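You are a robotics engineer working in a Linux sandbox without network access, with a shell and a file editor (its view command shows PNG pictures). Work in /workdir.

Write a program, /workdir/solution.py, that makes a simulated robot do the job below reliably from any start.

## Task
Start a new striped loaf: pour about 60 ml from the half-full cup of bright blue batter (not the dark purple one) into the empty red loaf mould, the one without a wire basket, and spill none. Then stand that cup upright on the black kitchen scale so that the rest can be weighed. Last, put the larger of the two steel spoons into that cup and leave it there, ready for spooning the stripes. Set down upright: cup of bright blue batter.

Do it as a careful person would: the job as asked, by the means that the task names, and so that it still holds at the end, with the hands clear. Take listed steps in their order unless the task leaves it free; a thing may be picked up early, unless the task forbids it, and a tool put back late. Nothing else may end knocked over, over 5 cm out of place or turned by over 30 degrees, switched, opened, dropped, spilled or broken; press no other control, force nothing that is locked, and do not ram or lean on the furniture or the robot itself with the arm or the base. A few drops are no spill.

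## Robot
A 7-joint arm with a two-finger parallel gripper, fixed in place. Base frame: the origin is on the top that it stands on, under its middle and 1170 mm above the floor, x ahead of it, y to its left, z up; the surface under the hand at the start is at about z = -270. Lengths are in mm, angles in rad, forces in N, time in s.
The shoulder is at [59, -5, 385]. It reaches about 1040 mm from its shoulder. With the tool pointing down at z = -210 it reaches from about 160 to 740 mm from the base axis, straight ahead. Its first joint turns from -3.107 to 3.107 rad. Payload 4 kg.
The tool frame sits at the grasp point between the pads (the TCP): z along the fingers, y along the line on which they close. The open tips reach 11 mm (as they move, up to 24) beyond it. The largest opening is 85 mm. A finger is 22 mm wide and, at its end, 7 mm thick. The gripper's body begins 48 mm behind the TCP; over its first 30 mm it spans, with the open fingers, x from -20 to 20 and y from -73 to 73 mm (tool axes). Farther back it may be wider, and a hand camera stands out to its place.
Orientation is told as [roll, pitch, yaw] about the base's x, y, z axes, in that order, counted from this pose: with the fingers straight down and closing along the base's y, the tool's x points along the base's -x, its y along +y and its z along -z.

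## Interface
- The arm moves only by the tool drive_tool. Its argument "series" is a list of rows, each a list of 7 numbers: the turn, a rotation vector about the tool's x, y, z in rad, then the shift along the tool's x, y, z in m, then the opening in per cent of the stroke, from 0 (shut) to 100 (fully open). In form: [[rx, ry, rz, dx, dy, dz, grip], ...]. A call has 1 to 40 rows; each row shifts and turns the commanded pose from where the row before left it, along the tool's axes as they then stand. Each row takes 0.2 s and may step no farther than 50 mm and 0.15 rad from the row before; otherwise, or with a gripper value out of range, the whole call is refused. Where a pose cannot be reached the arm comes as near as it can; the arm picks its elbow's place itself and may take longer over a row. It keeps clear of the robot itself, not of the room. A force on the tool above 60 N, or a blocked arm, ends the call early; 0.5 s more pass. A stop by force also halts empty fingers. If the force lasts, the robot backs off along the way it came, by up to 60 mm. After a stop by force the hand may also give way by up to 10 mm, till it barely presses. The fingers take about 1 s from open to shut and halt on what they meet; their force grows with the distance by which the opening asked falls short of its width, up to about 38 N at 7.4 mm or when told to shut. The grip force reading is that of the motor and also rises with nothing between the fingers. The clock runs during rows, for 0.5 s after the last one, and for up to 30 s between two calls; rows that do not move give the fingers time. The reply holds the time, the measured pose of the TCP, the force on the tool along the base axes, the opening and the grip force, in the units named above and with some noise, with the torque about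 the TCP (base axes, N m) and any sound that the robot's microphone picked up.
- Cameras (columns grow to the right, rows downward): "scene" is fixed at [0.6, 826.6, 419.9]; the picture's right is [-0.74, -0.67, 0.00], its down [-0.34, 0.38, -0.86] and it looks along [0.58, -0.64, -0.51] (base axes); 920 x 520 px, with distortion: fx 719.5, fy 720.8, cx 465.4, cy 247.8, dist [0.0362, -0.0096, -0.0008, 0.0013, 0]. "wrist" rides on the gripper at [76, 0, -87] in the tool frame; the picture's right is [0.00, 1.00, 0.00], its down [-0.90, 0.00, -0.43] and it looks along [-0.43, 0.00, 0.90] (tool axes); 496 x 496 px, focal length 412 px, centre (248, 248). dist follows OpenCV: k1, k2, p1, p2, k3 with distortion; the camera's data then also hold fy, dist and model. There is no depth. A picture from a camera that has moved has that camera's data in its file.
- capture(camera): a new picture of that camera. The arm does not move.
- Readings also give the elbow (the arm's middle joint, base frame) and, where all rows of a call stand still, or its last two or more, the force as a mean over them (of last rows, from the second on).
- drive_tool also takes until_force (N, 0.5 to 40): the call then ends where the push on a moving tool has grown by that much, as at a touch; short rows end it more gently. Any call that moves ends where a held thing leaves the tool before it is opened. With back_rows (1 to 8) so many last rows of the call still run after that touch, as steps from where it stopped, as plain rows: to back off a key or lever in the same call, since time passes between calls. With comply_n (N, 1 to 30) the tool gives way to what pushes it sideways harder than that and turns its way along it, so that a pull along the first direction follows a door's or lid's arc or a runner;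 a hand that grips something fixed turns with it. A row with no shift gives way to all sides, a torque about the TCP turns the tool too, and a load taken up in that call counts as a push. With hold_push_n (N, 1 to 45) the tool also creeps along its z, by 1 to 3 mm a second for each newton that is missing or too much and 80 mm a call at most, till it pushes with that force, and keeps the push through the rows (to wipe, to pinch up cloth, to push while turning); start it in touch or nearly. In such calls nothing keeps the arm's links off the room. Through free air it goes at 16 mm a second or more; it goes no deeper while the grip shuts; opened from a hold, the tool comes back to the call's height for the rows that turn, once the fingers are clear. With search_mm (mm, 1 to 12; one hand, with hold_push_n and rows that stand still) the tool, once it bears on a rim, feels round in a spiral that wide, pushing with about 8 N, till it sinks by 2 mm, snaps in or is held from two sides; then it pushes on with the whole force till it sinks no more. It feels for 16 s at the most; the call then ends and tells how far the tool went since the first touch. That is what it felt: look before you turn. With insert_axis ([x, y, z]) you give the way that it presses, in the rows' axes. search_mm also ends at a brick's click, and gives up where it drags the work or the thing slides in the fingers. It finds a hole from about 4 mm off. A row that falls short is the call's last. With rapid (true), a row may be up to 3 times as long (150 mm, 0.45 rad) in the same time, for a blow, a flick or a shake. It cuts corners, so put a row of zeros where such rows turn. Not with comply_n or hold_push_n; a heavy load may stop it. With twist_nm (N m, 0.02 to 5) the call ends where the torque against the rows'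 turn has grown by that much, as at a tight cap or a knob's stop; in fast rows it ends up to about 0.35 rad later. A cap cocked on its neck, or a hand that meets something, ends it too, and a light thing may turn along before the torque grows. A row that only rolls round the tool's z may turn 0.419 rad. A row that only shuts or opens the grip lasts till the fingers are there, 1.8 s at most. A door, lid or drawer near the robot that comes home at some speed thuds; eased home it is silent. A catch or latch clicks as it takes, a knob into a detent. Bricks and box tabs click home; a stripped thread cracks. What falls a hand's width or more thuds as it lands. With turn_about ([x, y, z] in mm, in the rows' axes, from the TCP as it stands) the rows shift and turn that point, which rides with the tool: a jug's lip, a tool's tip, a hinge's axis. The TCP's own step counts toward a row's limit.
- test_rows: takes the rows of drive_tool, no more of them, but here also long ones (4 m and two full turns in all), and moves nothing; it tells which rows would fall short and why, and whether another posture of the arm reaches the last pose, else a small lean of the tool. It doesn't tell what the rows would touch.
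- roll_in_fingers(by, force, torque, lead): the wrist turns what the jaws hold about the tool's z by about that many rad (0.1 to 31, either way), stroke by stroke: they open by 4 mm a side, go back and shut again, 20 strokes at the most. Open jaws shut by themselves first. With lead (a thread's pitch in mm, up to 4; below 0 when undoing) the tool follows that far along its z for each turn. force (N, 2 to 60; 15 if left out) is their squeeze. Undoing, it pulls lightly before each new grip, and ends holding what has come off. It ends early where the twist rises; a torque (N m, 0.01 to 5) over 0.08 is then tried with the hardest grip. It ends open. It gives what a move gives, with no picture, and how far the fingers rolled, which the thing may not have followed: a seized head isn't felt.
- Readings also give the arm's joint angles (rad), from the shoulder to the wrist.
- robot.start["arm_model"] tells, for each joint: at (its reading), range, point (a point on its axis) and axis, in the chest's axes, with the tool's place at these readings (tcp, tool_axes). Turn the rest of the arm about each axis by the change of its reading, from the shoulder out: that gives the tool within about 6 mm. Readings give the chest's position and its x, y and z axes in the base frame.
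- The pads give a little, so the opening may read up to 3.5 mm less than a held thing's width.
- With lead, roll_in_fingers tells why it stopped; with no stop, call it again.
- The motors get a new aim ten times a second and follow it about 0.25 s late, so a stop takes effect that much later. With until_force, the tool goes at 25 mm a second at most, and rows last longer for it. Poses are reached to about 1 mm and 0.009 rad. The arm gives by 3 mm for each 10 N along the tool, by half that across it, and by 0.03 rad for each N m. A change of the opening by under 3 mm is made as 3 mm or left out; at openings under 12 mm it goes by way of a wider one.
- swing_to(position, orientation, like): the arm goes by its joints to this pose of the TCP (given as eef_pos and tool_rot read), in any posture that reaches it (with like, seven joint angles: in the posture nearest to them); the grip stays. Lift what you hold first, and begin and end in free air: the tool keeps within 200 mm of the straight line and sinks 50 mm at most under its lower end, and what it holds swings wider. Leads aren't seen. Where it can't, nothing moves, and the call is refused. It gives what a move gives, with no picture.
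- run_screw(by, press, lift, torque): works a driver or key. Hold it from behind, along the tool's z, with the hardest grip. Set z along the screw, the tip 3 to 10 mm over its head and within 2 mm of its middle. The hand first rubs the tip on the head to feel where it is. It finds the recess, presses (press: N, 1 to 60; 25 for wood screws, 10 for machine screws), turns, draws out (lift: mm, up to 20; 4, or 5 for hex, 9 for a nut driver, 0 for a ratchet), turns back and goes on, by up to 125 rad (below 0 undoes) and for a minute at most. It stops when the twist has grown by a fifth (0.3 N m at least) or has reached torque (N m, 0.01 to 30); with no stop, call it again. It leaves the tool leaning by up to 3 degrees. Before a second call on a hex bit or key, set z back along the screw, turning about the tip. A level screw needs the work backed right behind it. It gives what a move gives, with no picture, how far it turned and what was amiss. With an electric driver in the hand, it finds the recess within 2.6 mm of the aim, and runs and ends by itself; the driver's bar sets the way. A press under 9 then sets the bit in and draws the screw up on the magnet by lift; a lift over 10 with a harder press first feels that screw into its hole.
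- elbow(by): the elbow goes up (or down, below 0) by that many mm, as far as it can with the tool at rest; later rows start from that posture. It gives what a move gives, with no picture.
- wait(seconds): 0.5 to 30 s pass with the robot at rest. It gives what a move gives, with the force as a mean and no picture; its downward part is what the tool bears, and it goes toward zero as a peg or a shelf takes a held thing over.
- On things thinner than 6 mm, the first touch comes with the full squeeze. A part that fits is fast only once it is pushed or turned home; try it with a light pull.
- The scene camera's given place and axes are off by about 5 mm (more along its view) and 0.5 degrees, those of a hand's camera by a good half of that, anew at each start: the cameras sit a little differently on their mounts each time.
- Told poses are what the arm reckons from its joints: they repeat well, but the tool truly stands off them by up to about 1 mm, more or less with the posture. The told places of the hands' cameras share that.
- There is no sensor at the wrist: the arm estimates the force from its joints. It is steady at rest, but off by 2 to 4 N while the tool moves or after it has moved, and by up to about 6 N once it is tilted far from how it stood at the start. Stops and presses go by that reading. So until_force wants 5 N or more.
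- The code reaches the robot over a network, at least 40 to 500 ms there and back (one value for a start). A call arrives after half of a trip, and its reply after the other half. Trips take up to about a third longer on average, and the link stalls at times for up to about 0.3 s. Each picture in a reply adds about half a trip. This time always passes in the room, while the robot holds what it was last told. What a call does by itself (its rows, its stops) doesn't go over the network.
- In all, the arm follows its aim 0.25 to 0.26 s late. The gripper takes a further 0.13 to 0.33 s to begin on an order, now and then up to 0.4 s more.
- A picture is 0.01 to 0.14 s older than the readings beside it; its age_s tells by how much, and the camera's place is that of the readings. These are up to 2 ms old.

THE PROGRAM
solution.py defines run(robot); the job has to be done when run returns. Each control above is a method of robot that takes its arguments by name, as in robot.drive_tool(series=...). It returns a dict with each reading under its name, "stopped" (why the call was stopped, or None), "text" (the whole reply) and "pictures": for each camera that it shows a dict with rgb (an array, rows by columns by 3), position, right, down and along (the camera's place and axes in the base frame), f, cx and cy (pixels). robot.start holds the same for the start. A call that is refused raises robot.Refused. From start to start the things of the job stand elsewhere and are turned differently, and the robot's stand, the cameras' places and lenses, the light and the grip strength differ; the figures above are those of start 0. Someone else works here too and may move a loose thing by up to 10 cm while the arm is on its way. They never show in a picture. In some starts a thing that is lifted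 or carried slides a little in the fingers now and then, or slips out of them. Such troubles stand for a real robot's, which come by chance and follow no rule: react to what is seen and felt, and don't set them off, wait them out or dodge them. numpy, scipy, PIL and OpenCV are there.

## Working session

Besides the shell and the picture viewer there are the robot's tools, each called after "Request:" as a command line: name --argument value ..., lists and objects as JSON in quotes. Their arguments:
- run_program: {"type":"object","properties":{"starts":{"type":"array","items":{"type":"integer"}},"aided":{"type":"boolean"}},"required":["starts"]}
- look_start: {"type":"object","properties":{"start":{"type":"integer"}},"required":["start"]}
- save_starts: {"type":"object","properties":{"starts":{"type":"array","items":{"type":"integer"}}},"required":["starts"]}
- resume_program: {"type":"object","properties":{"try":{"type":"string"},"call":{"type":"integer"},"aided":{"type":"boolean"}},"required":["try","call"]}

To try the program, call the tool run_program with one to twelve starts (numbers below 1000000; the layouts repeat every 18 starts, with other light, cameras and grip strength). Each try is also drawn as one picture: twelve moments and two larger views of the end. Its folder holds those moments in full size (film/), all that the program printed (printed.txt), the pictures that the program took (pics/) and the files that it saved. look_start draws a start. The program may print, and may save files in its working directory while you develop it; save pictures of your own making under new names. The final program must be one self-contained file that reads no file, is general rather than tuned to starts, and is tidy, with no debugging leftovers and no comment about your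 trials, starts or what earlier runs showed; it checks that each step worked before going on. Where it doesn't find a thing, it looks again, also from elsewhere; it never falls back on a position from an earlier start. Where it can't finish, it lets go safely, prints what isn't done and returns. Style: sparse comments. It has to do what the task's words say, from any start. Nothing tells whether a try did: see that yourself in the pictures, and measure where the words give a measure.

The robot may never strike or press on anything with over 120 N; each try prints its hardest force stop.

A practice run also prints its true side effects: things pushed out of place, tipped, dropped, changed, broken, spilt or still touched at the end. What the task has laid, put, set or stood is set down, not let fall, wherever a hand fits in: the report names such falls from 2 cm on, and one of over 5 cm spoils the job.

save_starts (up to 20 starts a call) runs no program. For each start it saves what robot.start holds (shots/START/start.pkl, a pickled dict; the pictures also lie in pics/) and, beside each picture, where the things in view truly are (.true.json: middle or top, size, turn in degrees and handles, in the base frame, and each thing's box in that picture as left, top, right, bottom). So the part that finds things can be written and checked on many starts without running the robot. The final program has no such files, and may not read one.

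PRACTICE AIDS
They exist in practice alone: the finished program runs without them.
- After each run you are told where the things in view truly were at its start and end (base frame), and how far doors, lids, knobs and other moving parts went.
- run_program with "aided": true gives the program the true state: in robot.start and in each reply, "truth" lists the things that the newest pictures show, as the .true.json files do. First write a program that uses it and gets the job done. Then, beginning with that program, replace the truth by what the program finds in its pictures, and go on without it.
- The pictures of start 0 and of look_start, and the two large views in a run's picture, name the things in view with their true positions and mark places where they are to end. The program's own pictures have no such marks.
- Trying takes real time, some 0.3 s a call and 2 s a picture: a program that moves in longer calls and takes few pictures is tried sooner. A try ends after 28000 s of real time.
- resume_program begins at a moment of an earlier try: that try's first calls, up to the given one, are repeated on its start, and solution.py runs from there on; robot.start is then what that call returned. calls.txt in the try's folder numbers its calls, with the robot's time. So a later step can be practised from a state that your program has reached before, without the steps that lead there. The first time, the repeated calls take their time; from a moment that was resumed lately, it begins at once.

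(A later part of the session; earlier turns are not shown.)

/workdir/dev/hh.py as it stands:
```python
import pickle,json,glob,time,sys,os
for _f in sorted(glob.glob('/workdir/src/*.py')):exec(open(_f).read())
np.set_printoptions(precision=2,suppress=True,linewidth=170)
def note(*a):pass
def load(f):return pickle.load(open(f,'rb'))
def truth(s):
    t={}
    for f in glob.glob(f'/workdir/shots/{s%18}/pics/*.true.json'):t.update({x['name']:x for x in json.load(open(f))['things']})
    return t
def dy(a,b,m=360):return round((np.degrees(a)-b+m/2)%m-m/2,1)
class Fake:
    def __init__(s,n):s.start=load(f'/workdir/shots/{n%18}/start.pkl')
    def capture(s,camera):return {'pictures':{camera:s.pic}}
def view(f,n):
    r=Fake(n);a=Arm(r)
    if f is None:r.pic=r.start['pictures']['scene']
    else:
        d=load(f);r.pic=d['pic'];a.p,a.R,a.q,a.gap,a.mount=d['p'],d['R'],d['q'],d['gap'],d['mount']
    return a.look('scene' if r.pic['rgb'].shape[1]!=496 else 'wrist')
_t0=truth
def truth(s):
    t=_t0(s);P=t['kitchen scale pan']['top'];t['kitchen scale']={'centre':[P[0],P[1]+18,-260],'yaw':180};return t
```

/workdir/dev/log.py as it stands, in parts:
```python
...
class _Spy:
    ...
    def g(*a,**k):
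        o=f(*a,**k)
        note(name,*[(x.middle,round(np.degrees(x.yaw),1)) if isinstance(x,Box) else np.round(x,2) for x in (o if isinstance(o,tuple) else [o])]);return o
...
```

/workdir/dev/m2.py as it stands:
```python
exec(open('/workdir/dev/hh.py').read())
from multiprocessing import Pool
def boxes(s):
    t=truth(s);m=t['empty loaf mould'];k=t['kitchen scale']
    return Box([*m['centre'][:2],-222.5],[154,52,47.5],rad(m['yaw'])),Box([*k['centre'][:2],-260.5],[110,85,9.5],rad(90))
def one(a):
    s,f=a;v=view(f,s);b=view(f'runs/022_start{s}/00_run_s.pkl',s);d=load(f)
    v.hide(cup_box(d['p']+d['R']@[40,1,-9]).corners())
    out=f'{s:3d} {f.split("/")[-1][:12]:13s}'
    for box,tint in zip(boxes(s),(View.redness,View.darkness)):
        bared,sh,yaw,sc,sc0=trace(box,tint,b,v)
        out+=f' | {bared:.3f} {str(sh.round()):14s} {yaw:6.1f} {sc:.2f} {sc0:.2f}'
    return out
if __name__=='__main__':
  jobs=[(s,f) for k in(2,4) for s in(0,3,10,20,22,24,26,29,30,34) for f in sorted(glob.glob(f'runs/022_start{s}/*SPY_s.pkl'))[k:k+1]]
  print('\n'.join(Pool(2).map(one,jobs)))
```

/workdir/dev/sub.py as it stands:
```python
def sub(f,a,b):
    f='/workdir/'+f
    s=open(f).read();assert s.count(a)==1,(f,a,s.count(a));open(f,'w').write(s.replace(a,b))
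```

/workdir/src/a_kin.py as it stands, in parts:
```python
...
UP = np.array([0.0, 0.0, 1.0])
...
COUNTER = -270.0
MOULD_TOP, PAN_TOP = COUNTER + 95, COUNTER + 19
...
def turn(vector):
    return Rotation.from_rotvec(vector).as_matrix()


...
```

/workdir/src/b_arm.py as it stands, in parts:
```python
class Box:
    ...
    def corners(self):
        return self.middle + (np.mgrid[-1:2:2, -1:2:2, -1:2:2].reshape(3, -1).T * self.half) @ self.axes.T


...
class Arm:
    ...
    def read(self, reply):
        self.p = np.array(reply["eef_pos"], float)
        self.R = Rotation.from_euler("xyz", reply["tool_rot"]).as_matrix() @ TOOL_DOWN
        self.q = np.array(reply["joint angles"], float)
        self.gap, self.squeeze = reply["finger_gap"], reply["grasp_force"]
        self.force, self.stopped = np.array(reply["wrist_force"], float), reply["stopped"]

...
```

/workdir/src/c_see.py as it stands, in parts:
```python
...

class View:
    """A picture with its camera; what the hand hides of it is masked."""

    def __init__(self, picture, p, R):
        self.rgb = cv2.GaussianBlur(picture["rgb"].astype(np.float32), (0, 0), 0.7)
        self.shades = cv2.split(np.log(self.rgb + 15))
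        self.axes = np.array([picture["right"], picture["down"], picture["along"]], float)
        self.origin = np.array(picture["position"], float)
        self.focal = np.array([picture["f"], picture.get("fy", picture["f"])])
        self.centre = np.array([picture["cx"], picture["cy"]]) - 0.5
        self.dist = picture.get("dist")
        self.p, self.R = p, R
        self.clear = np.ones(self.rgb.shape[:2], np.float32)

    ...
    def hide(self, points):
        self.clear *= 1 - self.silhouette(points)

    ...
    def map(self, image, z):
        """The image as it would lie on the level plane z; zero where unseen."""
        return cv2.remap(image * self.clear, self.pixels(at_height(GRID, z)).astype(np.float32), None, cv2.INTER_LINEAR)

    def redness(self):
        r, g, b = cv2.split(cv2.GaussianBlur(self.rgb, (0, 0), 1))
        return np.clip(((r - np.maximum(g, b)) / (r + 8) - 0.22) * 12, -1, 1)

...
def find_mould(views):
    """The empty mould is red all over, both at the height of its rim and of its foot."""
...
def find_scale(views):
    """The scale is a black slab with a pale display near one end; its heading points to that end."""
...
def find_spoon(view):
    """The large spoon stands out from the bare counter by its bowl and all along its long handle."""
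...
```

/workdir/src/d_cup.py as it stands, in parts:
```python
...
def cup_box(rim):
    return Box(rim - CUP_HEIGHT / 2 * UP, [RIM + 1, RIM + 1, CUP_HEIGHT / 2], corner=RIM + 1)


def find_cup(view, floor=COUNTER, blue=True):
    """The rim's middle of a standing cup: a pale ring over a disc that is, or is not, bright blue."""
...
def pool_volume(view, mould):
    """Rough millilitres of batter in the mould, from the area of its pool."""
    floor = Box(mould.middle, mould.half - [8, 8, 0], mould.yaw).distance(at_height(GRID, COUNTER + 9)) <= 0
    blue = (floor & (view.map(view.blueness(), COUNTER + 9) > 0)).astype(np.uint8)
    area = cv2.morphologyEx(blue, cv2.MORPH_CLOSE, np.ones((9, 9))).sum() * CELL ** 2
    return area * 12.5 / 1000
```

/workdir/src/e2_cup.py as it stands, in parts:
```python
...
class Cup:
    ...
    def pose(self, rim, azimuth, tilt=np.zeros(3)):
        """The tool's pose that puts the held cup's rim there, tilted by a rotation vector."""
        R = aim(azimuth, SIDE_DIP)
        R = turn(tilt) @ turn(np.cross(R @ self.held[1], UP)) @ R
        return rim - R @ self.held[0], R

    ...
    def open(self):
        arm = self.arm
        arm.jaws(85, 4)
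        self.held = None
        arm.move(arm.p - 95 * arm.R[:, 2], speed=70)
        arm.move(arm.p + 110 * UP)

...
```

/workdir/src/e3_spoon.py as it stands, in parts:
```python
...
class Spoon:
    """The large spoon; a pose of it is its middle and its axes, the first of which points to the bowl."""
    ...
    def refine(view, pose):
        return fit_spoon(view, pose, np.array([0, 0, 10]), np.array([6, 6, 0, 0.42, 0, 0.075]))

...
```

View /tmp/m.png

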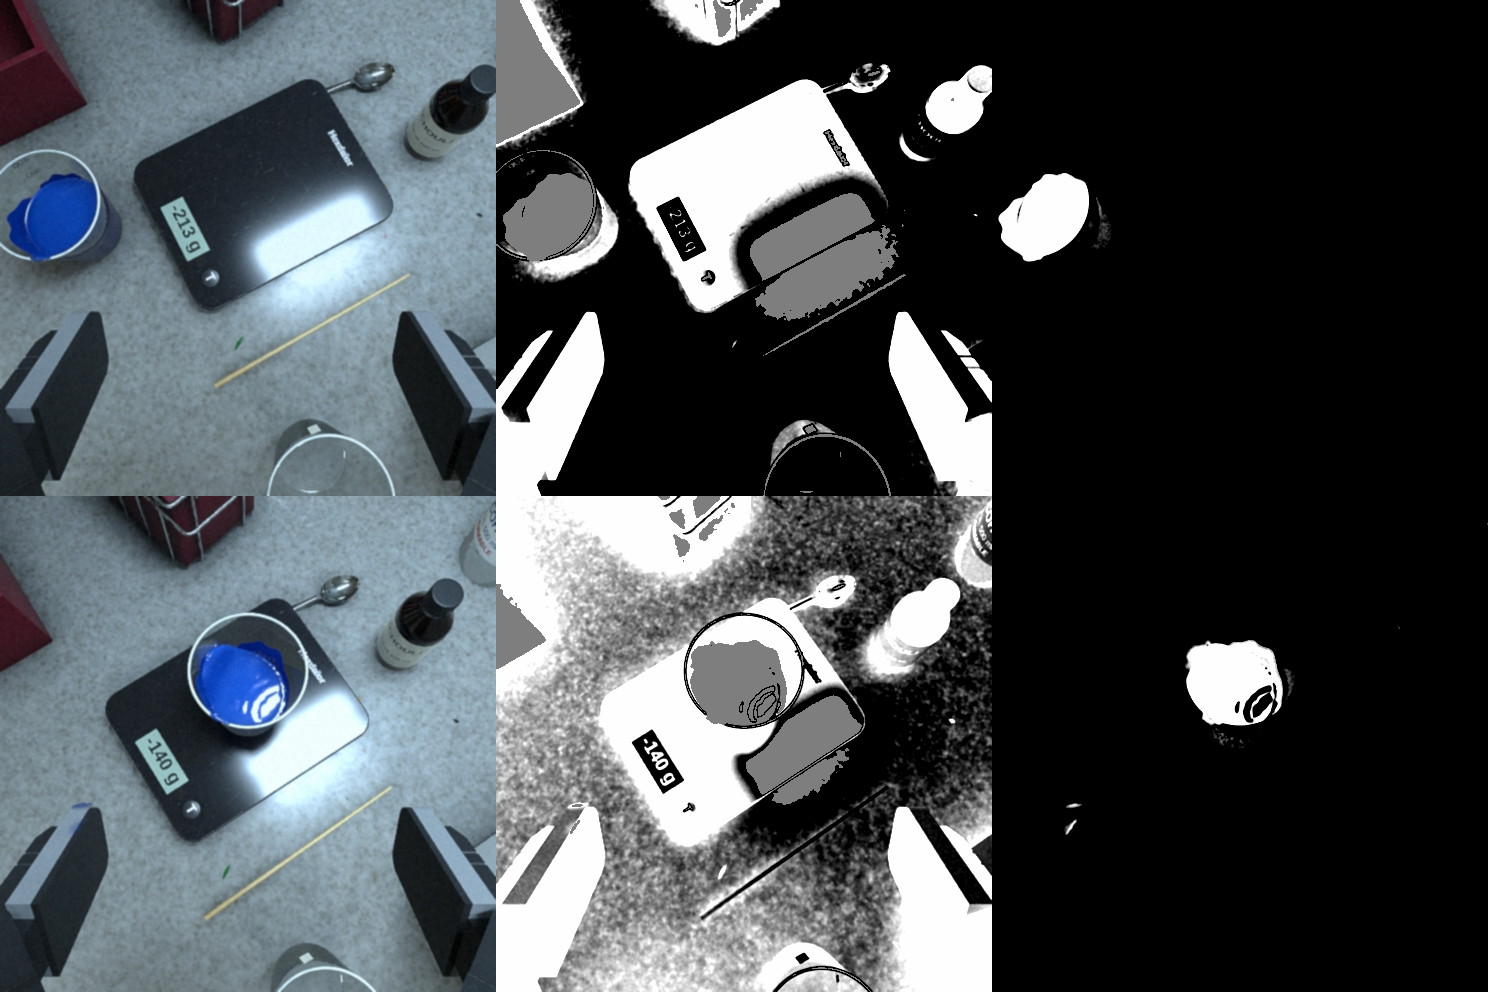

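Request:
save_starts --starts '[900000,900001,900002,900003,900004,900005,900006,900007,900008,900009,900010,900011,900012,900013,900014,900015,900016,900017,900018,900019]'

```text
shots/900000: start.pkl, pics/000_scene.true.json, pics/000_wrist.true.json
shots/900001: start.pkl, pics/000_scene.true.json, pics/000_wrist.true.json
shots/900002: start.pkl, pics/000_scene.true.json, pics/000_wrist.true.json
shots/900003: start.pkl, pics/000_scene.true.json, pics/000_wrist.true.json
shots/900004: start.pkl, pics/000_scene.true.json, pics/000_wrist.true.json
shots/900005: start.pkl, pics/000_scene.true.json, pics/000_wrist.true.json
shots/900006: start.pkl, pics/000_scene.true.json, pics/000_wrist.true.json
shots/900007: start.pkl, pics/000_scene.true.json, pics/000_wrist.true.json
shots/900008: start.pkl, pics/000_scene.true.json, pics/000_wrist.true.json
shots/900009: start.pkl, pics/000_scene.true.json, pics/000_wrist.true.json
shots/900010: start.pkl, pics/000_scene.true.json, pics/000_wrist.true.json
shots/900011: start.pkl, pics/000_scene.true.json, pics/000_wrist.true.json
shots/900012: start.pkl, pics/000_scene.true.json, pics/000_wrist.true.json
shots/900013: start.pkl, pics/000_scene.true.json, pics/000_wrist.true.json
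shots/900014: start.pkl, pics/000_scene.true.json, pics/000_wrist.true.json
shots/900015: start.pkl, pics/000_scene.true.json, pics/000_wrist.true.json
shots/900016: start.pkl, pics/000_scene.true.json, pics/000_wrist.true.json
shots/900017: start.pkl, pics/000_scene.true.json, pics/000_wrist.true.json
shots/900018: start.pkl, pics/000_scene.true.json, pics/000_wrist.true.json
shots/900019: start.pkl, pics/000_scene.true.json, pics/000_wrist.true.json
```

```bash
cd /workdir; cat > dev/w1.py <<'E'
exec(open('/workdir/dev/hh.py').read())
ims=[]
for s in list(range(18))+list(range(900000,900020)):
    st=load(f'shots/{s}/start.pkl');out=f'{s:6d}'
    for c in('wrist','scene'):
        rgb=st['pictures'][c]['rgb'].astype(float);g=rgb.mean(2);k=(g>60)&(g<200)
        cast=np.median(rgb[k]/g[k][:,None],0);noise=np.median(np.abs(g-cv2.medianBlur(g.astype(np.float32),3))[k])
        out+=f' | {cast} ptp {np.ptp(cast):.2f} grey {np.median(g):4.0f} noise {noise:.1f}'
    print(out,'pos',np.round(st['eef_pos']),np.round(st['joint angles'],1)[[1,5]])
    if s>100:ims.append(cv2.resize(st['pictures']['wrist']['rgb'][...,::-1],None,fx=.6,fy=.6,interpolation=cv2.INTER_AREA))
cv2.imwrite('/tmp/m.png',np.vstack([np.hstack(ims[i:i+5]) for i in range(0,20,5)]))
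E
python3 dev/w1.py
```

```text
     0 | [1.01 1.   0.98] ptp 0.03 grey   79 noise 1.0 | [1.01 1.02 0.97] ptp 0.05 grey  111 noise 1.0 pos [752.  40. 140.] [1.3 1.4]
     1 | [1.03 1.01 0.96] ptp 0.07 grey  122 noise 1.3 | [1.01 1.02 0.96] ptp 0.06 grey  123 noise 0.7 pos [162. 388. 139.] [0.6 0.5]
     2 | [0.98 1.   1.01] ptp 0.02 grey   62 noise 1.0 | [0.96 1.02 1.02] ptp 0.06 grey   76 noise 0.7 pos [746.  99. 155.] [1.3 1.5]
     3 | [1.05 1.01 0.93] ptp 0.12 grey   88 noise 0.7 | [1.01 1.02 0.97] ptp 0.05 grey  103 noise 1.0 pos [506. 132. 120.] [1.1 1.1]
     4 | [0.98 1.01 1.  ] ptp 0.03 grey   91 noise 1.3 | [0.99 1.02 0.99] ptp 0.03 grey   98 noise 1.0 pos [535.  96. 166.] [-1.1  1.3]
     5 | [0.97 1.01 1.01] ptp 0.04 grey  104 noise 0.7 | [1.01 1.02 0.98] ptp 0.04 grey  128 noise 1.3 pos [472. 162. 120.] [1.1 1.1]
     6 | [1.01 1.02 0.97] ptp 0.05 grey  117 noise 0.7 | [1.03 1.01 0.96] ptp 0.07 grey  132 noise 0.7 pos [161. 519. 120.] [0.9 0.7]
     7 | [1.01 1.02 0.97] ptp 0.04 grey  150 noise 1.3 | [1.04 1.01 0.96] ptp 0.08 grey  138 noise 0.3 pos [249. 533. 154.] [0.9 0.9]
     8 | [1.01 1.02 0.97] ptp 0.05 grey   78 noise 0.7 | [1.   1.02 0.98] ptp 0.04 grey   91 noise 0.7 pos [730. 180. 120.] [1.3 1.3]
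     9 | [1.   1.01 0.99] ptp 0.02 grey   92 noise 1.0 | [1.02 1.02 0.96] ptp 0.06 grey  117 noise 0.7 pos [397. 274. 124.] [1.  0.9]
    10 | [1.01 1.02 0.97] ptp 0.04 grey  155 noise 1.3 | [1.02 1.01 0.97] ptp 0.05 grey  121 noise 0.7 pos [335. 316. 120.] [0.7 0.5]
    11 | [0.96 1.02 1.02] ptp 0.06 grey  107 noise 0.7 | [1.   1.02 0.98] ptp 0.05 grey  147 noise 0.7 pos [297. 199. 124.] [0.9 0.8]
    12 | [1.02 1.   0.97] ptp 0.05 grey  127 noise 1.0 | [1.01 1.01 0.99] ptp 0.02 grey  137 noise 0.7 pos [358. 288. 120.] [0.7 0.5]
    13 | [1.01 1.02 0.97] ptp 0.04 grey  105 noise 1.3 | [1.03 1.02 0.95] ptp 0.08 grey  123 noise 0.3 pos [370.  72. 120.] [-1.   0.9]
    14 | [0.98 1.01 1.01] ptp 0.03 grey   85 noise 0.7 | [1.01 1.01 0.98] ptp 0.03 grey   92 noise 0.7 pos [748.  88. 120.] [1.3 1.4]
    15 | [1.02 1.01 0.97] ptp 0.05 grey  113 noise 1.3 | [1.03 1.01 0.96] ptp 0.07 grey  108 noise 0.7 pos [422. 242. 124.] [ 0.8 -0.7]
    16 | [1.   1.01 0.99] ptp 0.02 grey   85 noise 1.0 | [0.99 1.02 0.99] ptp 0.03 grey  110 noise 0.7 pos [752.  21. 120.] [1.3 1.4]
    17 | [1.03 1.01 0.95] ptp 0.08 grey  109 noise 0.7 | [1.03 1.02 0.95] ptp 0.08 grey  125 noise 1.3 pos [351. 136. 120.] [-1.   0.9]
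900000 | [1.08 1.   0.91] ptp 0.17 grey  133 noise 1.7 | [0.99 1.02 0.99] ptp 0.03 grey  109 noise 0.3 pos [202. 497. 120.] [0.8 0.7]
900001 | [1.04 1.   0.96] ptp 0.09 grey  134 noise 1.0 | [1.02 1.02 0.97] ptp 0.05 grey  115 noise 0.7 pos [286. 361. 147.] [0.6 0.6]
900002 | [1. 1. 1.] ptp 0.00 grey  123 noise 0.7 | [0.99 1.01 0.99] ptp 0.02 grey  115 noise 0.7 pos [236. 459. 120.] [0.8 0.7]
900003 | [1.04 1.03 0.93] ptp 0.11 grey   71 noise 1.0 | [1.06 1.02 0.93] ptp 0.13 grey   93 noise 0.3 pos [747.  88. 132.] [1.3 1.4]
900004 | [0.97 1.01 1.02] ptp 0.05 grey  106 noise 1.7 | [1.   1.01 0.99] ptp 0.02 grey  125 noise 1.0 pos [420. 257. 140.] [ 0.9 -0.9]
900005 | [1.02 1.   0.98] ptp 0.03 grey  112 noise 0.7 | [1.08 1.   0.92] ptp 0.16 grey  122 noise 0.7 pos [420. 244. 124.] [ 0.8 -0.7]
900006 | [1.02 1.01 0.97] ptp 0.05 grey  131 noise 1.0 | [1.04 1.02 0.95] ptp 0.09 grey  131 noise 1.3 pos [359. 306. 120.] [0.7 0.5]
900007 | [1.06 1.01 0.93] ptp 0.14 grey  135 noise 1.0 | [0.95 1.03 1.02] ptp 0.09 grey  141 noise 1.0 pos [346. 484. 120.] [0.9 0.9]
900008 | [1.03 1.01 0.96] ptp 0.07 grey   95 noise 1.7 | [1.01 1.02 0.97] ptp 0.05 grey  113 noise 1.3 pos [401. 198. 120.] [1. 1.]
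900009 | [1.02 1.02 0.96] ptp 0.06 grey  113 noise 1.0 | [1.04 1.01 0.95] ptp 0.09 grey  119 noise 0.3 pos [ 74. 539. 120.] [0.9 0.8]
900010 | [1.02 1.01 0.97] ptp 0.06 grey  128 noise 1.0 | [1.04 1.01 0.95] ptp 0.10 grey  120 noise 0.3 pos [218. 500. 157.] [0.8 0.8]
900011 | [1.01 1.01 0.98] ptp 0.04 grey  130 noise 0.7 | [0.98 1.01 1.  ] ptp 0.03 grey  111 noise 1.0 pos [ 86. 539. 120.] [0.9 0.8]
900012 | [1.02 1.01 0.96] ptp 0.06 grey  135 noise 1.0 | [1.04 1.02 0.95] ptp 0.10 grey  131 noise 1.0 pos [264. 346. 120.] [0.7 0.5]
900013 | [1.01 1.01 0.97] ptp 0.04 grey  138 noise 1.3 | [1.01 1.01 0.98] ptp 0.03 grey  117 noise 0.7 pos [301. 371. 128.] [0.7 0.6]
900014 | [1.03 1.   0.97] ptp 0.05 grey  116 noise 1.3 | [1.03 1.   0.96] ptp 0.07 grey  126 noise 0.3 pos [414. 252. 124.] [ 0.8 -0.7]
900015 | [1.04 1.01 0.95] ptp 0.09 grey  143 noise 1.0 | [1.05 1.01 0.94] ptp 0.11 grey  128 noise 1.0 pos [167. 411. 150.] [0.6 0.6]
900016 | [0.99 1.01 0.99] ptp 0.02 grey   85 noise 0.7 | [0.96 1.02 1.03] ptp 0.07 grey  109 noise 0.7 pos [752. -17. 120.] [1.3 1.4]
900017 | [1.01 1.01 0.98] ptp 0.03 grey  101 noise 0.3 | [1.02 1.01 0.97] ptp 0.05 grey  106 noise 1.0 pos [422. 240. 124.] [0.9 0.9]
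900018 | [0.99 1.01 0.99] ptp 0.03 grey   84 noise 1.0 | [1.02 1.01 0.97] ptp 0.05 grey  114 noise 0.7 pos [752.  40. 120.] [ 1.3 -1.4]
900019 | [1.09 0.99 0.92] ptp 0.17 grey   64 noise 1.3 | [1.02 1.01 0.97] ptp 0.05 grey  107 noise 0.7 pos [713. 242. 120.] [1.3 1.3]
```

View /tmp/m.png

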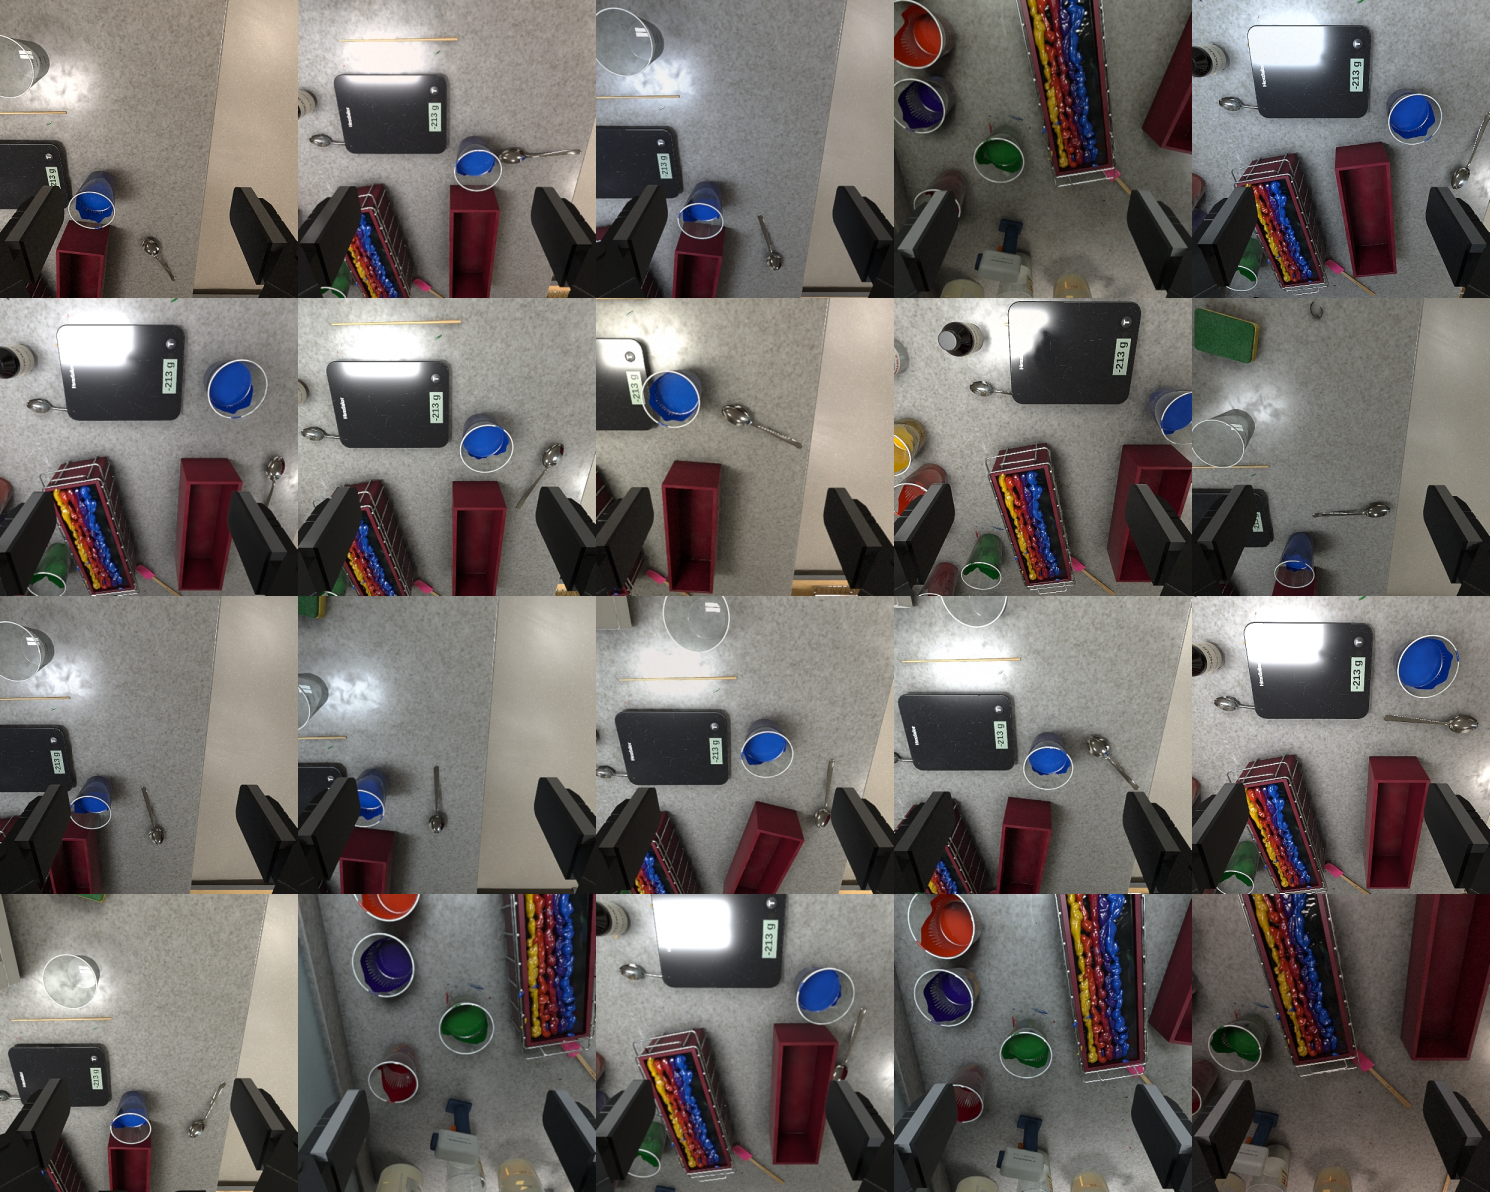

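```bash
cd /workdir && cat > dev/w2.py <<'E'
import glob,json,sys,os
for s in sorted(int(x) for x in os.listdir('/workdir/shots')):
    t={}
    for f in glob.glob(f'/workdir/shots/{s}/pics/*.true.json'):t.update({x['name']:x for x in json.load(open(f))['things']})
    g=lambda k:(str([int(v) for v in (t[k].get('centre') or t[k].get('top'))[:2]])+f' {t[k]["yaw"]:5.0f}') if k in t else '-'
    print(f'{s:6d} {s%18:2d}',' | '.join(g(k) for k in('kitchen scale pan','empty loaf mould','cup of blue batter','spoon')))
E
python3 dev/w2.py
```

```text
     0  0 [420, 182]   180 | [711, 326]   172 | [441, 386]   -55 | [688, 529]  -154
     1  1 [370, 232]   180 | [700, 420]   180 | [450, 420]   180 | [460, 571]   -88
     2  2 [420, 182]   180 | [746, 334]   171 | [500, 370]   180 | [655, 520]    16
     3  3 [420, 182]   180 | [719, 382]   -13 | [500, 370]   180 | [631, 547]    20
     4  4 [420, 182]   180 | [723, 317]     8 | [481, 382]   -28 | [589, 546]   -13
     5  5 [420, 182]   180 | [750, 370]   180 | [427, 384]   -62 | [680, 528]  -177
     6  6 [420, 182]   180 | [750, 370]   180 | [469, 373]    88 | [586, 508]   160
     7  7 [370, 182]   180 | [688, 372]    -5 | [371, 372]   -91 | [454, 527]  -118
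     8  8 [370, 232]   180 | [700, 420]   180 | [456, 434]  -147 | [447, 564]   169
     9  9 [420, 232]   180 | [750, 420]   180 | [500, 435]    85 | [400, 564]    99
    10 10 [420, 182]   180 | [733, 296]    -1 | [500, 370]   180 | [592, 503]    13
    11 11 [370, 182]   180 | [630, 331]   171 | [332, 374]   -10 | [387, 516]    -1
    12 12 [420, 182]   180 | [723, 378]   -17 | [387, 384]  -157 | [541, 535]    -2
    13 13 [420, 182]   180 | [747, 318]    -8 | [452, 382]    77 | [497, 532]  -138
    14 14 [420, 182]   180 | [750, 370]   180 | [396, 384]    46 | [513, 437]    86
    15 15 [420, 182]   180 | [717, 359]   178 | [500, 370]   180 | [530, 564]   -23
    16 16 [370, 182]   180 | [684, 347]    14 | [325, 376]  -165 | [663, 512]  -161
    17 17 [370, 182]   180 | [684, 357]  -179 | [450, 370]   180 | [589, 466]   -11
900000  0 [420, 182]   180 | [711, 326]   172 | [441, 386]   -55 | [688, 529]  -154
900001  1 [370, 232]   180 | [700, 420]   180 | [450, 420]   180 | [460, 571]   -88
900002  2 [420, 182]   180 | [746, 334]   171 | [500, 370]   180 | [655, 520]    16
900003  3 [420, 182]   180 | [719, 382]   -13 | [500, 370]   180 | [631, 547]    20
900004  4 [420, 182]   180 | [723, 317]     8 | [481, 382]   -28 | [589, 546]   -13
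900005  5 [420, 182]   180 | [750, 370]   180 | [427, 384]   -62 | [680, 528]  -177
900006  6 [420, 182]   180 | [750, 370]   180 | [469, 373]    88 | [586, 508]   160
900007  7 [370, 182]   180 | [688, 372]    -5 | [371, 372]   -91 | [454, 527]  -118
900008  8 [370, 232]   180 | [700, 420]   180 | [456, 434]  -147 | [447, 564]   169
900009  9 [420, 232]   180 | [750, 420]   180 | [500, 435]    85 | [400, 564]    99
900010 10 [420, 182]   180 | [733, 296]    -1 | [500, 370]   180 | [592, 503]    13
900011 11 [370, 182]   180 | [630, 331]   171 | [332, 374]   -10 | [387, 516]    -1
900012 12 [420, 182]   180 | [723, 378]   -17 | [387, 384]  -157 | [541, 535]    -2
900013 13 [420, 182]   180 | [747, 318]    -8 | [452, 382]    77 | [497, 532]  -138
900014 14 [420, 182]   180 | [750, 370]   180 | [396, 384]    46 | [513, 437]    87
900015 15 [420, 182]   180 | [717, 359]   178 | [500, 370]   180 | [530, 564]   -23
900016 16 [370, 182]   180 | [684, 347]    14 | [325, 376]  -165 | [663, 512]  -161
900017 17 [370, 182]   180 | [684, 357]  -179 | [450, 370]   180 | [589, 466]   -11
900018  0 [420, 182]   180 | [711, 326]   172 | [441, 386]   -55 | [688, 529]  -154
900019  1 [370, 232]   180 | [700, 420]   180 | [450, 420]   180 | [460, 571]   -88
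```

```bash
cd /workdir && cat > dev/reg.py <<'E'
exec(open('/workdir/dev/m2.py').read().split("def one")[0])
def one(d):
    s=int(d.split('start')[1]);t=truth(s);m,k=boxes(s);out=f'{d[5:]:14s}';fs=sorted(glob.glob(d+'/*.pkl'))
    sv=[f for f in fs if 'survey.locate' in f]
    b,sc=find_mould([view(sv[0],s)]);out+=f' M {np.linalg.norm((b.middle-m.middle)[:2]):3.0f} {sc:.2f}'
    b,sc=find_scale([view(sv[-1],s)]);out+=f' S {np.linalg.norm((b.middle-k.middle)[:2]):3.0f} {dy(b.yaw,90):4} {sc:.2f}'
    r,sc=find_cup(view([f for f in fs if 'work.survey' in f][0],s),blue=False);out+=f' E {np.linalg.norm((r-k.middle)[:2]-[-245,80]):3.0f} {sc:.2f}'
    tl=[f for f in fs if 'take.locate' in f]
    r,sc=find_cup(view(tl[0],s));out+=f' C {np.linalg.norm(r[:2]-t["cup of blue batter"]["centre"][:2]):3.0f} {sc:.2f}'
    w=[f for f in fs if 'weigh.locate' in f or 'on_pan.locate' in f][0];v=view(w,s)
    r,sc=find_cup(v,PAN_TOP);b,sc2=find_scale([v]);out+=f' C2 {sc:.2f} S2 {np.linalg.norm((b.middle-k.middle)[:2]):3.0f} {sc2:.2f}'
    p=[f for f in fs if 'AFTER_POUR' in f or 'poured' in f][0];out+=f' pool {pool_volume(view(p,s),m):.0f}'
    v=view([f for f in tl if f>p][0],s)
    for box in(m,k,cup_box(r)):v.hide(box.corners())
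    xy,yaw,sc=find_spoon(v);pose,fit=Spoon.refine(v,(np.r_[xy,COUNTER],turn(yaw*UP)))
    return out+f' spoon {np.linalg.norm(pose[0][:2]-t["spoon"]["centre"][:2]):3.0f} {dy(yaw,t["spoon"]["yaw"]):5} {sc:.2f} {fit:.2f}'
print('\n'.join(Pool(2).map(one,sys.argv[1:])))
E
python3 dev/reg.py runs/022_start*; python3 - <<'E'
exec(open('dev/sub.py').read())
f='src/c_see.py'
sub(f,'''        self.rgb = cv2.GaussianBlur(picture["rgb"].astype(np.float32), (0, 0), 0.7)
''','''        self.rgb = balanced(cv2.GaussianBlur(picture["rgb"].astype(np.float32), (0, 0), 0.7))
''')
sub(f,'''class View:''','''def balanced(rgb):
    """The picture without its colour cast."""
    grey = rgb.mean(2)
    plain = (np.ptp(rgb, axis=2) < 0.33 * grey) & (grey > 30) & (grey < 220)
    return np.minimum(rgb / np.median(rgb[plain] / grey[plain, None], 0), 255) if plain.any() else rgb


class View:''')
E
echo; python3 dev/reg.py runs/022_start*
```

```text
022_start0     M   1 0.64 S   2  1.5 0.65 E   1 0.23 C   2 0.63 C2 0.64 S2   2 0.55 pool 63 spoon   4  -2.0 0.59 0.45
022_start10    M   2 0.59 S   3  1.5 0.64 E 193 0.00 C   0 0.64 C2 0.63 S2   3 0.56 pool 58 spoon   1  -1.0 0.60 0.51
022_start20    M   2 0.80 S   4  1.5 0.66 E   1 0.33 C   1 0.70 C2 0.67 S2   3 0.57 pool 64 spoon   3   0.0 0.65 0.35
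022_start22    M   3 0.76 S   4  1.5 0.64 E   1 0.16 C   2 0.71 C2 0.59 S2   4 0.54 pool 56 spoon   5   0.0 0.68 0.44
022_start24    M   2 0.65 S   3  1.5 0.65 E   0 0.36 C   0 0.66 C2 0.70 S2 231 0.27 pool 60 spoon   2   0.0 0.55 0.48
022_start26    M   0 0.88 S   2  1.5 0.62 E   2 0.44 C   2 0.71 C2 0.72 S2   2 0.55 pool 64 spoon   1   0.0 0.66 0.49
022_start29    M   4 0.58 S   4  1.5 0.58 E   1 0.32 C   1 0.39 C2 0.71 S2   4 0.53 pool 67 spoon   2   1.0 0.67 0.50
022_start3     M   1 0.94 S   2  1.5 0.66 E   1 0.19 C   2 0.66 C2 0.57 S2   2 0.57 pool 54 spoon   4   1.0 0.70 0.46
022_start30    M   1 0.95 S   3  1.5 0.64 E   1 0.51 C   1 0.51 C2 0.68 S2   3 0.55 pool 50 spoon   4   1.0 0.63 0.55
022_start34    M   4 0.73 S   2 -1.5 0.59 E   2 0.30 C   2 0.36 C2 0.58 S2   3 0.57 pool 45 spoon   5  -1.0 0.58 0.45

022_start0     M  64 0.63 S   2  1.5 0.64 E   1 0.24 C   2 0.62 C2 0.64 S2   2 0.55 pool 63 spoon   4  -2.0 0.59 0.45
022_start10    M   2 0.55 S   3  1.5 0.64 E 193 0.00 C   0 0.64 C2 0.63 S2   3 0.56 pool 58 spoon   1  -1.0 0.59 0.51
022_start20    M   2 0.75 S   4  1.5 0.66 E   1 0.34 C   1 0.69 C2 0.66 S2   3 0.57 pool 64 spoon   3   0.0 0.65 0.35
022_start22    M   7 0.69 S   4  1.5 0.63 E   1 0.16 C   2 0.70 C2 0.60 S2   4 0.53 pool 57 spoon   5   0.0 0.68 0.44
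022_start24    M   2 0.77 S   4  1.5 0.65 E   0 0.34 C   0 0.66 C2 0.69 S2   3 0.57 pool 59 spoon   2   0.0 0.55 0.48
022_start26    M   0 0.87 S   2  1.5 0.62 E   2 0.44 C   2 0.71 C2 0.72 S2   2 0.55 pool 64 spoon   1   0.0 0.66 0.49
022_start29    M   4 0.48 S   4  1.5 0.57 E   1 0.31 C   1 0.38 C2 0.71 S2   4 0.52 pool 67 spoon   2   1.0 0.67 0.50
022_start3     M   1 0.93 S   2  1.5 0.65 E   1 0.16 C   2 0.65 C2 0.56 S2   2 0.56 pool 54 spoon   4   1.0 0.70 0.47
022_start30    M   1 0.94 S   3  1.5 0.63 E   1 0.51 C   1 0.50 C2 0.68 S2   3 0.54 pool 50 spoon   4   1.0 0.63 0.55
022_start34    M  55 0.63 S   2  1.5 0.58 E   2 0.30 C   2 0.38 C2 0.59 S2   3 0.56 pool 44 spoon   5  -1.0 0.58 0.45
```

```bash
cd /workdir && cat > dev/m6.py <<'E'
exec(open('/workdir/dev/hh.py').read())
ims=[]
for f in sys.argv[1:]:
    v=view(f,int(f.split('start')[1].split('/')[0]))
    g=lambda x:np.repeat((127+127*x)[...,None],3,2)
    ims.append(np.vstack([(v.rgb[...,::-1]/255)**.7*255,g(v.redness())]))
cv2.imwrite('/tmp/m.png',np.hstack(ims).clip(0,255).astype(np.uint8))
E
python3 dev/m6.py runs/022_start{0,34,29,10}/03*.pkl
```

```text
(no output)
```

View /tmp/m.png

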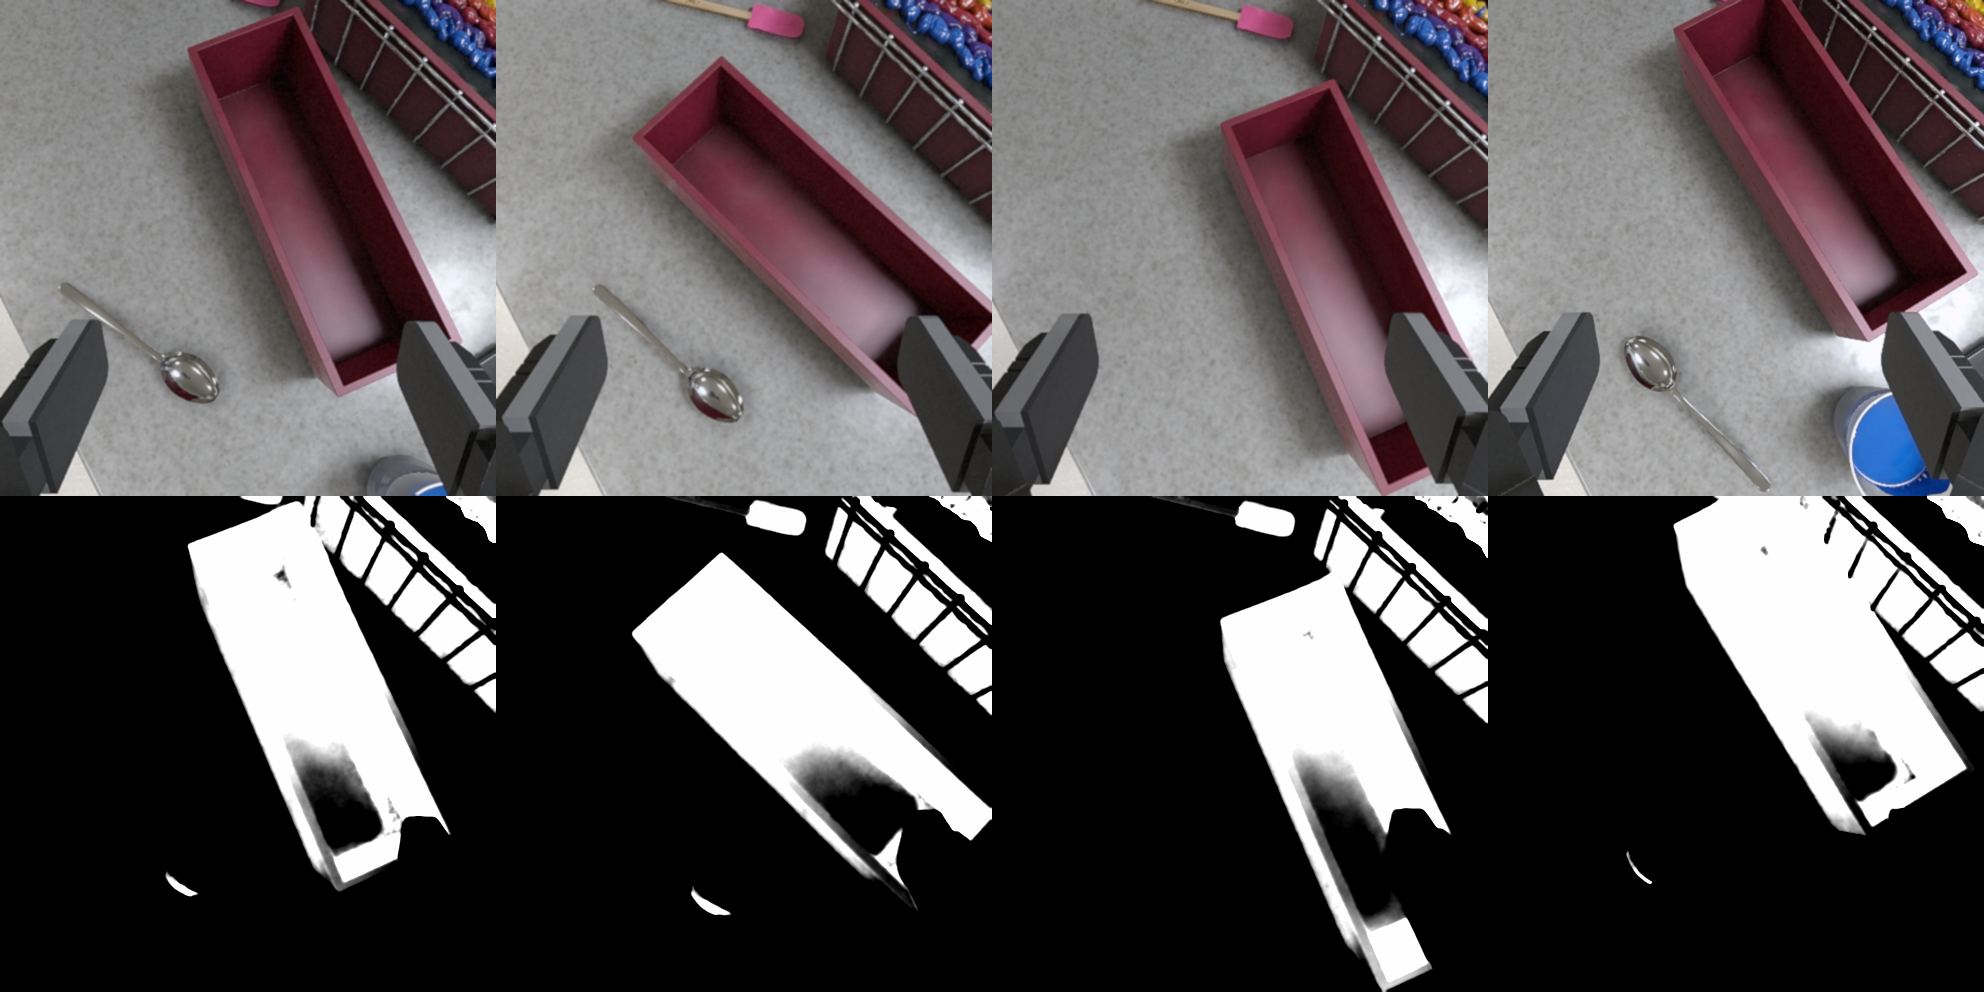

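```bash
cd /workdir && ls runs/020_start3/*.pkl runs/021_start3/*.pkl runs/019_start1/*.pkl | head -40 | tr '\n' ' '; cat > dev/m7.py <<'E'
exec(open('/workdir/dev/m2.py').read().split("def one")[0])
def one(f):
    s=int(f.split('start')[1].split('/')[0]);m,k=boxes(s);v=view(f,s);out=f'{f[5:20]:16s}'
    for th,gain in((.22,12),(.14,16),(.1,20),(.07,25)):
        def red(self):
            r,g,b=cv2.split(cv2.GaussianBlur(self.rgb,(0,0),1))
            return np.clip(((r-np.maximum(g,b) if th>.2 else np.minimum(r-g,2*(r-b)))/(r+8)-th)*gain,-1,1)
        View.redness=red
        b,sc=find_mould([v]);out+=f' | {str(((b.middle-m.middle)@m.axes)[:2].round()):12s} {dy(b.yaw,np.degrees(m.yaw),180):5} {sc:.2f}'
    return out
fs=[sorted(glob.glob(d+'/*survey*w.pkl')+glob.glob(d+'/*locate*w.pkl'))[0] for d in sorted(glob.glob('runs/019*')+glob.glob('runs/02[012]*')) if glob.glob(d+'/*survey*w.pkl')+glob.glob(d+'/*locate*w.pkl')]
print('\n'.join(Pool(2).map(one,fs)))
E
python3 dev/m7.py
```

```text
runs/019_start1/00_survey_w.pkl runs/019_start1/01_survey_w.pkl runs/019_start1/02_survey.locate_w.pkl runs/019_start1/03_survey.locate_w.pkl runs/019_start1/04_survey_w.pkl runs/019_start1/05_take_cup.locate_cup_w.pkl runs/019_start1/06_take_cup_w.pkl runs/019_start1/07_take_cup_w.pkl runs/019_start1/08_take_cup_w.pkl runs/019_start1/09_take_cup.check_cup_w.pkl runs/019_start1/10_take_cup.check_cup_w.pkl runs/019_start1/11_tilt.check_cup_w.pkl runs/019_start1/12_tilt.check_cup_w.pkl runs/019_start1/13_tilt.check_cup_w.pkl runs/019_start1/14_pour.check_cup_w.pkl runs/019_start1/15_tilt.check_cup_w.pkl runs/019_start1/16_pour.check_cup_w.pkl runs/019_start1/17_stand_cup.check_cup_w.pkl runs/019_start1/18_weigh_w.pkl runs/019_start1/19_run_w.pkl runs/019_start1/20_run_w.pkl runs/019_start1/21_run_w.pkl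 runs/020_start3/00_survey_w.pkl runs/020_start3/01_survey_w.pkl runs/020_start3/02_survey.locate_w.pkl runs/020_start3/03_survey.locate_w.pkl runs/020_start3/04_survey_w.pkl runs/020_start3/05_take_cup.locate_cup_w.pkl runs/020_start3/06_take_cup_w.pkl runs/020_start3/07_take_cup_w.pkl runs/020_start3/08_take_cup_w.pkl runs/020_start3/09_take_cup.check_cup_w.pkl runs/020_start3/10_take_cup.check_cup_w.pkl runs/020_start3/11_pour.check_cup_w.pkl runs/020_start3/12_pour.check_cup_w.pkl runs/020_start3/13_pour_w.pkl runs/020_start3/14_pour.check_cup_w.pkl runs/020_start3/15_stand_cup.check_cup_w.pkl runs/020_start3/16_run_w.pkl runs/020_start3/17_run_w.pkl 019_start1/00_s  | [-8.  6.]     -3.0 0.37 | [-4.  6.]     -3.0 0.41 | [-4.  8.]     -3.0 0.41 | [-2.  8.]     -3.0 0.41
019_start11/00_  | [-4.  0.]      0.0 0.81 | [-4.  2.]      1.5 0.77 | [-6.  2.]      1.5 0.74 | [-6.  2.]      1.5 0.70
019_start14/00_  | [-40. 274.]   13.5 0.29 | [-36. 274.]   13.5 0.39 | [-36. 274.]   13.5 0.41 | [-36. 274.]   13.5 0.42
019_start2/00_s  | [-2.  2.]      0.0 0.54 | [-0.  2.]      0.0 0.54 | [-7.  3.]      0.0 0.54 | [-7.  3.]      0.0 0.53
019_start4/00_s  | [-3. -1.]     -0.5 0.62 | [-3. -1.]     -0.5 0.63 | [-3. -1.]     -0.5 0.61 | [-5. -0.]     -0.5 0.58
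019_start6/00_s  | [  0. -12.]    1.5 0.27 | [  2. -12.]    1.5 0.28 | [  4. -16.]    3.0 0.26 | [30. 36.]    -25.5 0.23
019_start7/00_s  | [0. 0.]       -1.0 0.70 | [-0.  2.]      0.5 0.66 | [-2.  4.]      0.5 0.63 | [-2.  4.]      0.5 0.55
019_start9/00_s  | [ 0. -8.]      1.5 0.71 | [ 0. -6.]      1.5 0.71 | [ 0. -6.]      1.5 0.69 | [ 0. -6.]      1.5 0.67
020_start10/00_  | [ 1. -2.]     -0.5 0.68 | [-1. -0.]     -0.5 0.64 | [-3. -0.]     -0.5 0.62 | [-5.  2.]      2.5 0.58
020_start11/00_  | [-4.  0.]      0.0 0.81 | [-4.  2.]      1.5 0.77 | [-6.  2.]      1.5 0.74 | [-6.  2.]      1.5 0.71
020_start12/00_  | [ 2. -2.]      0.5 0.82 | [ 2. -2.]      0.5 0.80 | [-0. -2.]      0.5 0.77 | [-2. -3.]      0.5 0.74
020_start13/00_  | [ -6. -11.]    3.5 0.35 | [  34. -205.]  20.0 0.36 | [  34. -209.]  20.0 0.38 | [  35. -211.]  21.5 0.39
020_start15/00_  | [-5. -1.]      0.5 0.79 | [-7.  1.]      0.5 0.75 | [-7.  1.]      0.5 0.71 | [-7.  1.]      0.5 0.67
020_start16/00_  | [114. -15.]    1.0 0.19 | [  49. -240.]  11.5 0.23 | [  50. -238.]  11.5 0.25 | [  50. -238.]  11.5 0.26
020_start17/00_  | [-4. -1.]      0.5 0.42 | [-4.  1.]      0.5 0.40 | [-6.  1.]      0.5 0.39 | [-6.  1.]      0.5 0.37
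020_start3/00_s  | [-5. -1.]     -0.5 0.33 | [ 101. -266.]  28.0 0.34 | [ 102. -268.]  28.0 0.35 | [  99. -266.]  28.0 0.36
020_start5/00_s  | [4. 4.]        0.0 0.50 | [4. 8.]       -1.5 0.52 | [4. 8.]       -1.5 0.52 | [4. 8.]       -1.5 0.50
020_start8/00_s  | [-2.  2.]      0.0 0.34 | [-2.  2.]      0.0 0.35 | [-4.  4.]      0.0 0.35 | [-4.  4.]      0.0 0.35
021_start0/00_s  | [-37.  -3.]    0.5 0.24 | [-99. 196.]   32.0 0.34 | [-99. 196.]   32.0 0.36 | [-105.  207.]  26.0 0.37
021_start10/00_  | [ 1. -2.]     -0.5 0.68 | [-1. -2.]     -0.5 0.64 | [-3. -0.]     -0.5 0.62 | [-5.  2.]      2.5 0.58
021_start13/00_  | [ -6. -11.]    3.5 0.35 | [  34. -205.]  20.0 0.36 | [  34. -209.]  20.0 0.38 | [  35. -211.]  21.5 0.39
021_start15/00_  | [-5. -1.]      0.5 0.79 | [-7.  1.]      0.5 0.75 | [-7.  1.]      0.5 0.71 | [-7.  1.]      0.5 0.67
021_start3/00_s  | [-5. -1.]     -0.5 0.33 | [ 101. -266.]  28.0 0.34 | [ 102. -268.]  28.0 0.35 | [  99. -266.]  28.0 0.36
021_start5/00_s  | [4. 4.]        0.0 0.50 | [4. 8.]       -1.5 0.52 | [4. 8.]       -1.5 0.52 | [4. 8.]       -1.5 0.50
021_start7/00_s  | [0. 0.]       -1.0 0.70 | [-0.  2.]      0.5 0.66 | [-2.  4.]      0.5 0.63 | [-2.  4.]      0.5 0.55
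021_start9/00_s  | [ 0. -8.]      1.5 0.71 | [ 0. -6.]      1.5 0.71 | [ 0. -6.]      1.5 0.69 | [ 0. -6.]      1.5 0.67
022_start0/03_s  | [-64.   1.]   -1.0 0.63 | [1. 0.]       -1.0 0.76 | [1. 0.]       -1.0 0.74 | [-1. -0.]      0.5 0.67
022_start10/03_  | [1. 2.]       -0.5 0.55 | [1. 2.]       -0.5 0.66 | [1. 4.]       -0.5 0.64 | [1. 4.]       -0.5 0.57
022_start20/03_  | [ 0. -2.]      0.0 0.75 | [ 0. -2.]      0.0 0.81 | [ 1. -4.]      0.0 0.78 | [ 1. -4.]      0.0 0.71
022_start22/03_  | [7. 0.]       -0.5 0.69 | [ 3. -1.]     -0.5 0.82 | [3. 1.]       -0.5 0.78 | [ 3. -1.]     -0.5 0.70
022_start24/03_  | [ 0. -2.]      0.0 0.77 | [ 0. -2.]      1.5 0.86 | [ 0. -2.]      1.5 0.84 | [ 0. -2.]      1.5 0.80
022_start26/03_  | [0. 0.]       -1.5 0.87 | [-0.  2.]     -1.5 0.89 | [-0.  2.]     -1.5 0.87 | [-0.  2.]     -1.5 0.82
022_start29/03_  | [-4. -2.]      0.0 0.48 | [-4. -2.]      0.0 0.67 | [-3. -4.]      0.0 0.65 | [-3. -4.]      0.0 0.60
022_start3/03_s  | [1. 0.]       -0.5 0.93 | [1. 0.]       -0.5 0.93 | [1. 0.]       -0.5 0.91 | [1. 0.]       -0.5 0.87
022_start30/03_  | [1. 0.]        0.5 0.94 | [1. 0.]        0.5 0.94 | [1. 0.]        0.5 0.91 | [1. 0.]        0.5 0.88
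022_start34/03_  | [55. -2.]     -0.5 0.63 | [ 4. -2.]     -0.5 0.79 | [ 2. -1.]     -0.5 0.76 | [ 2. -1.]     -0.5 0.68
```

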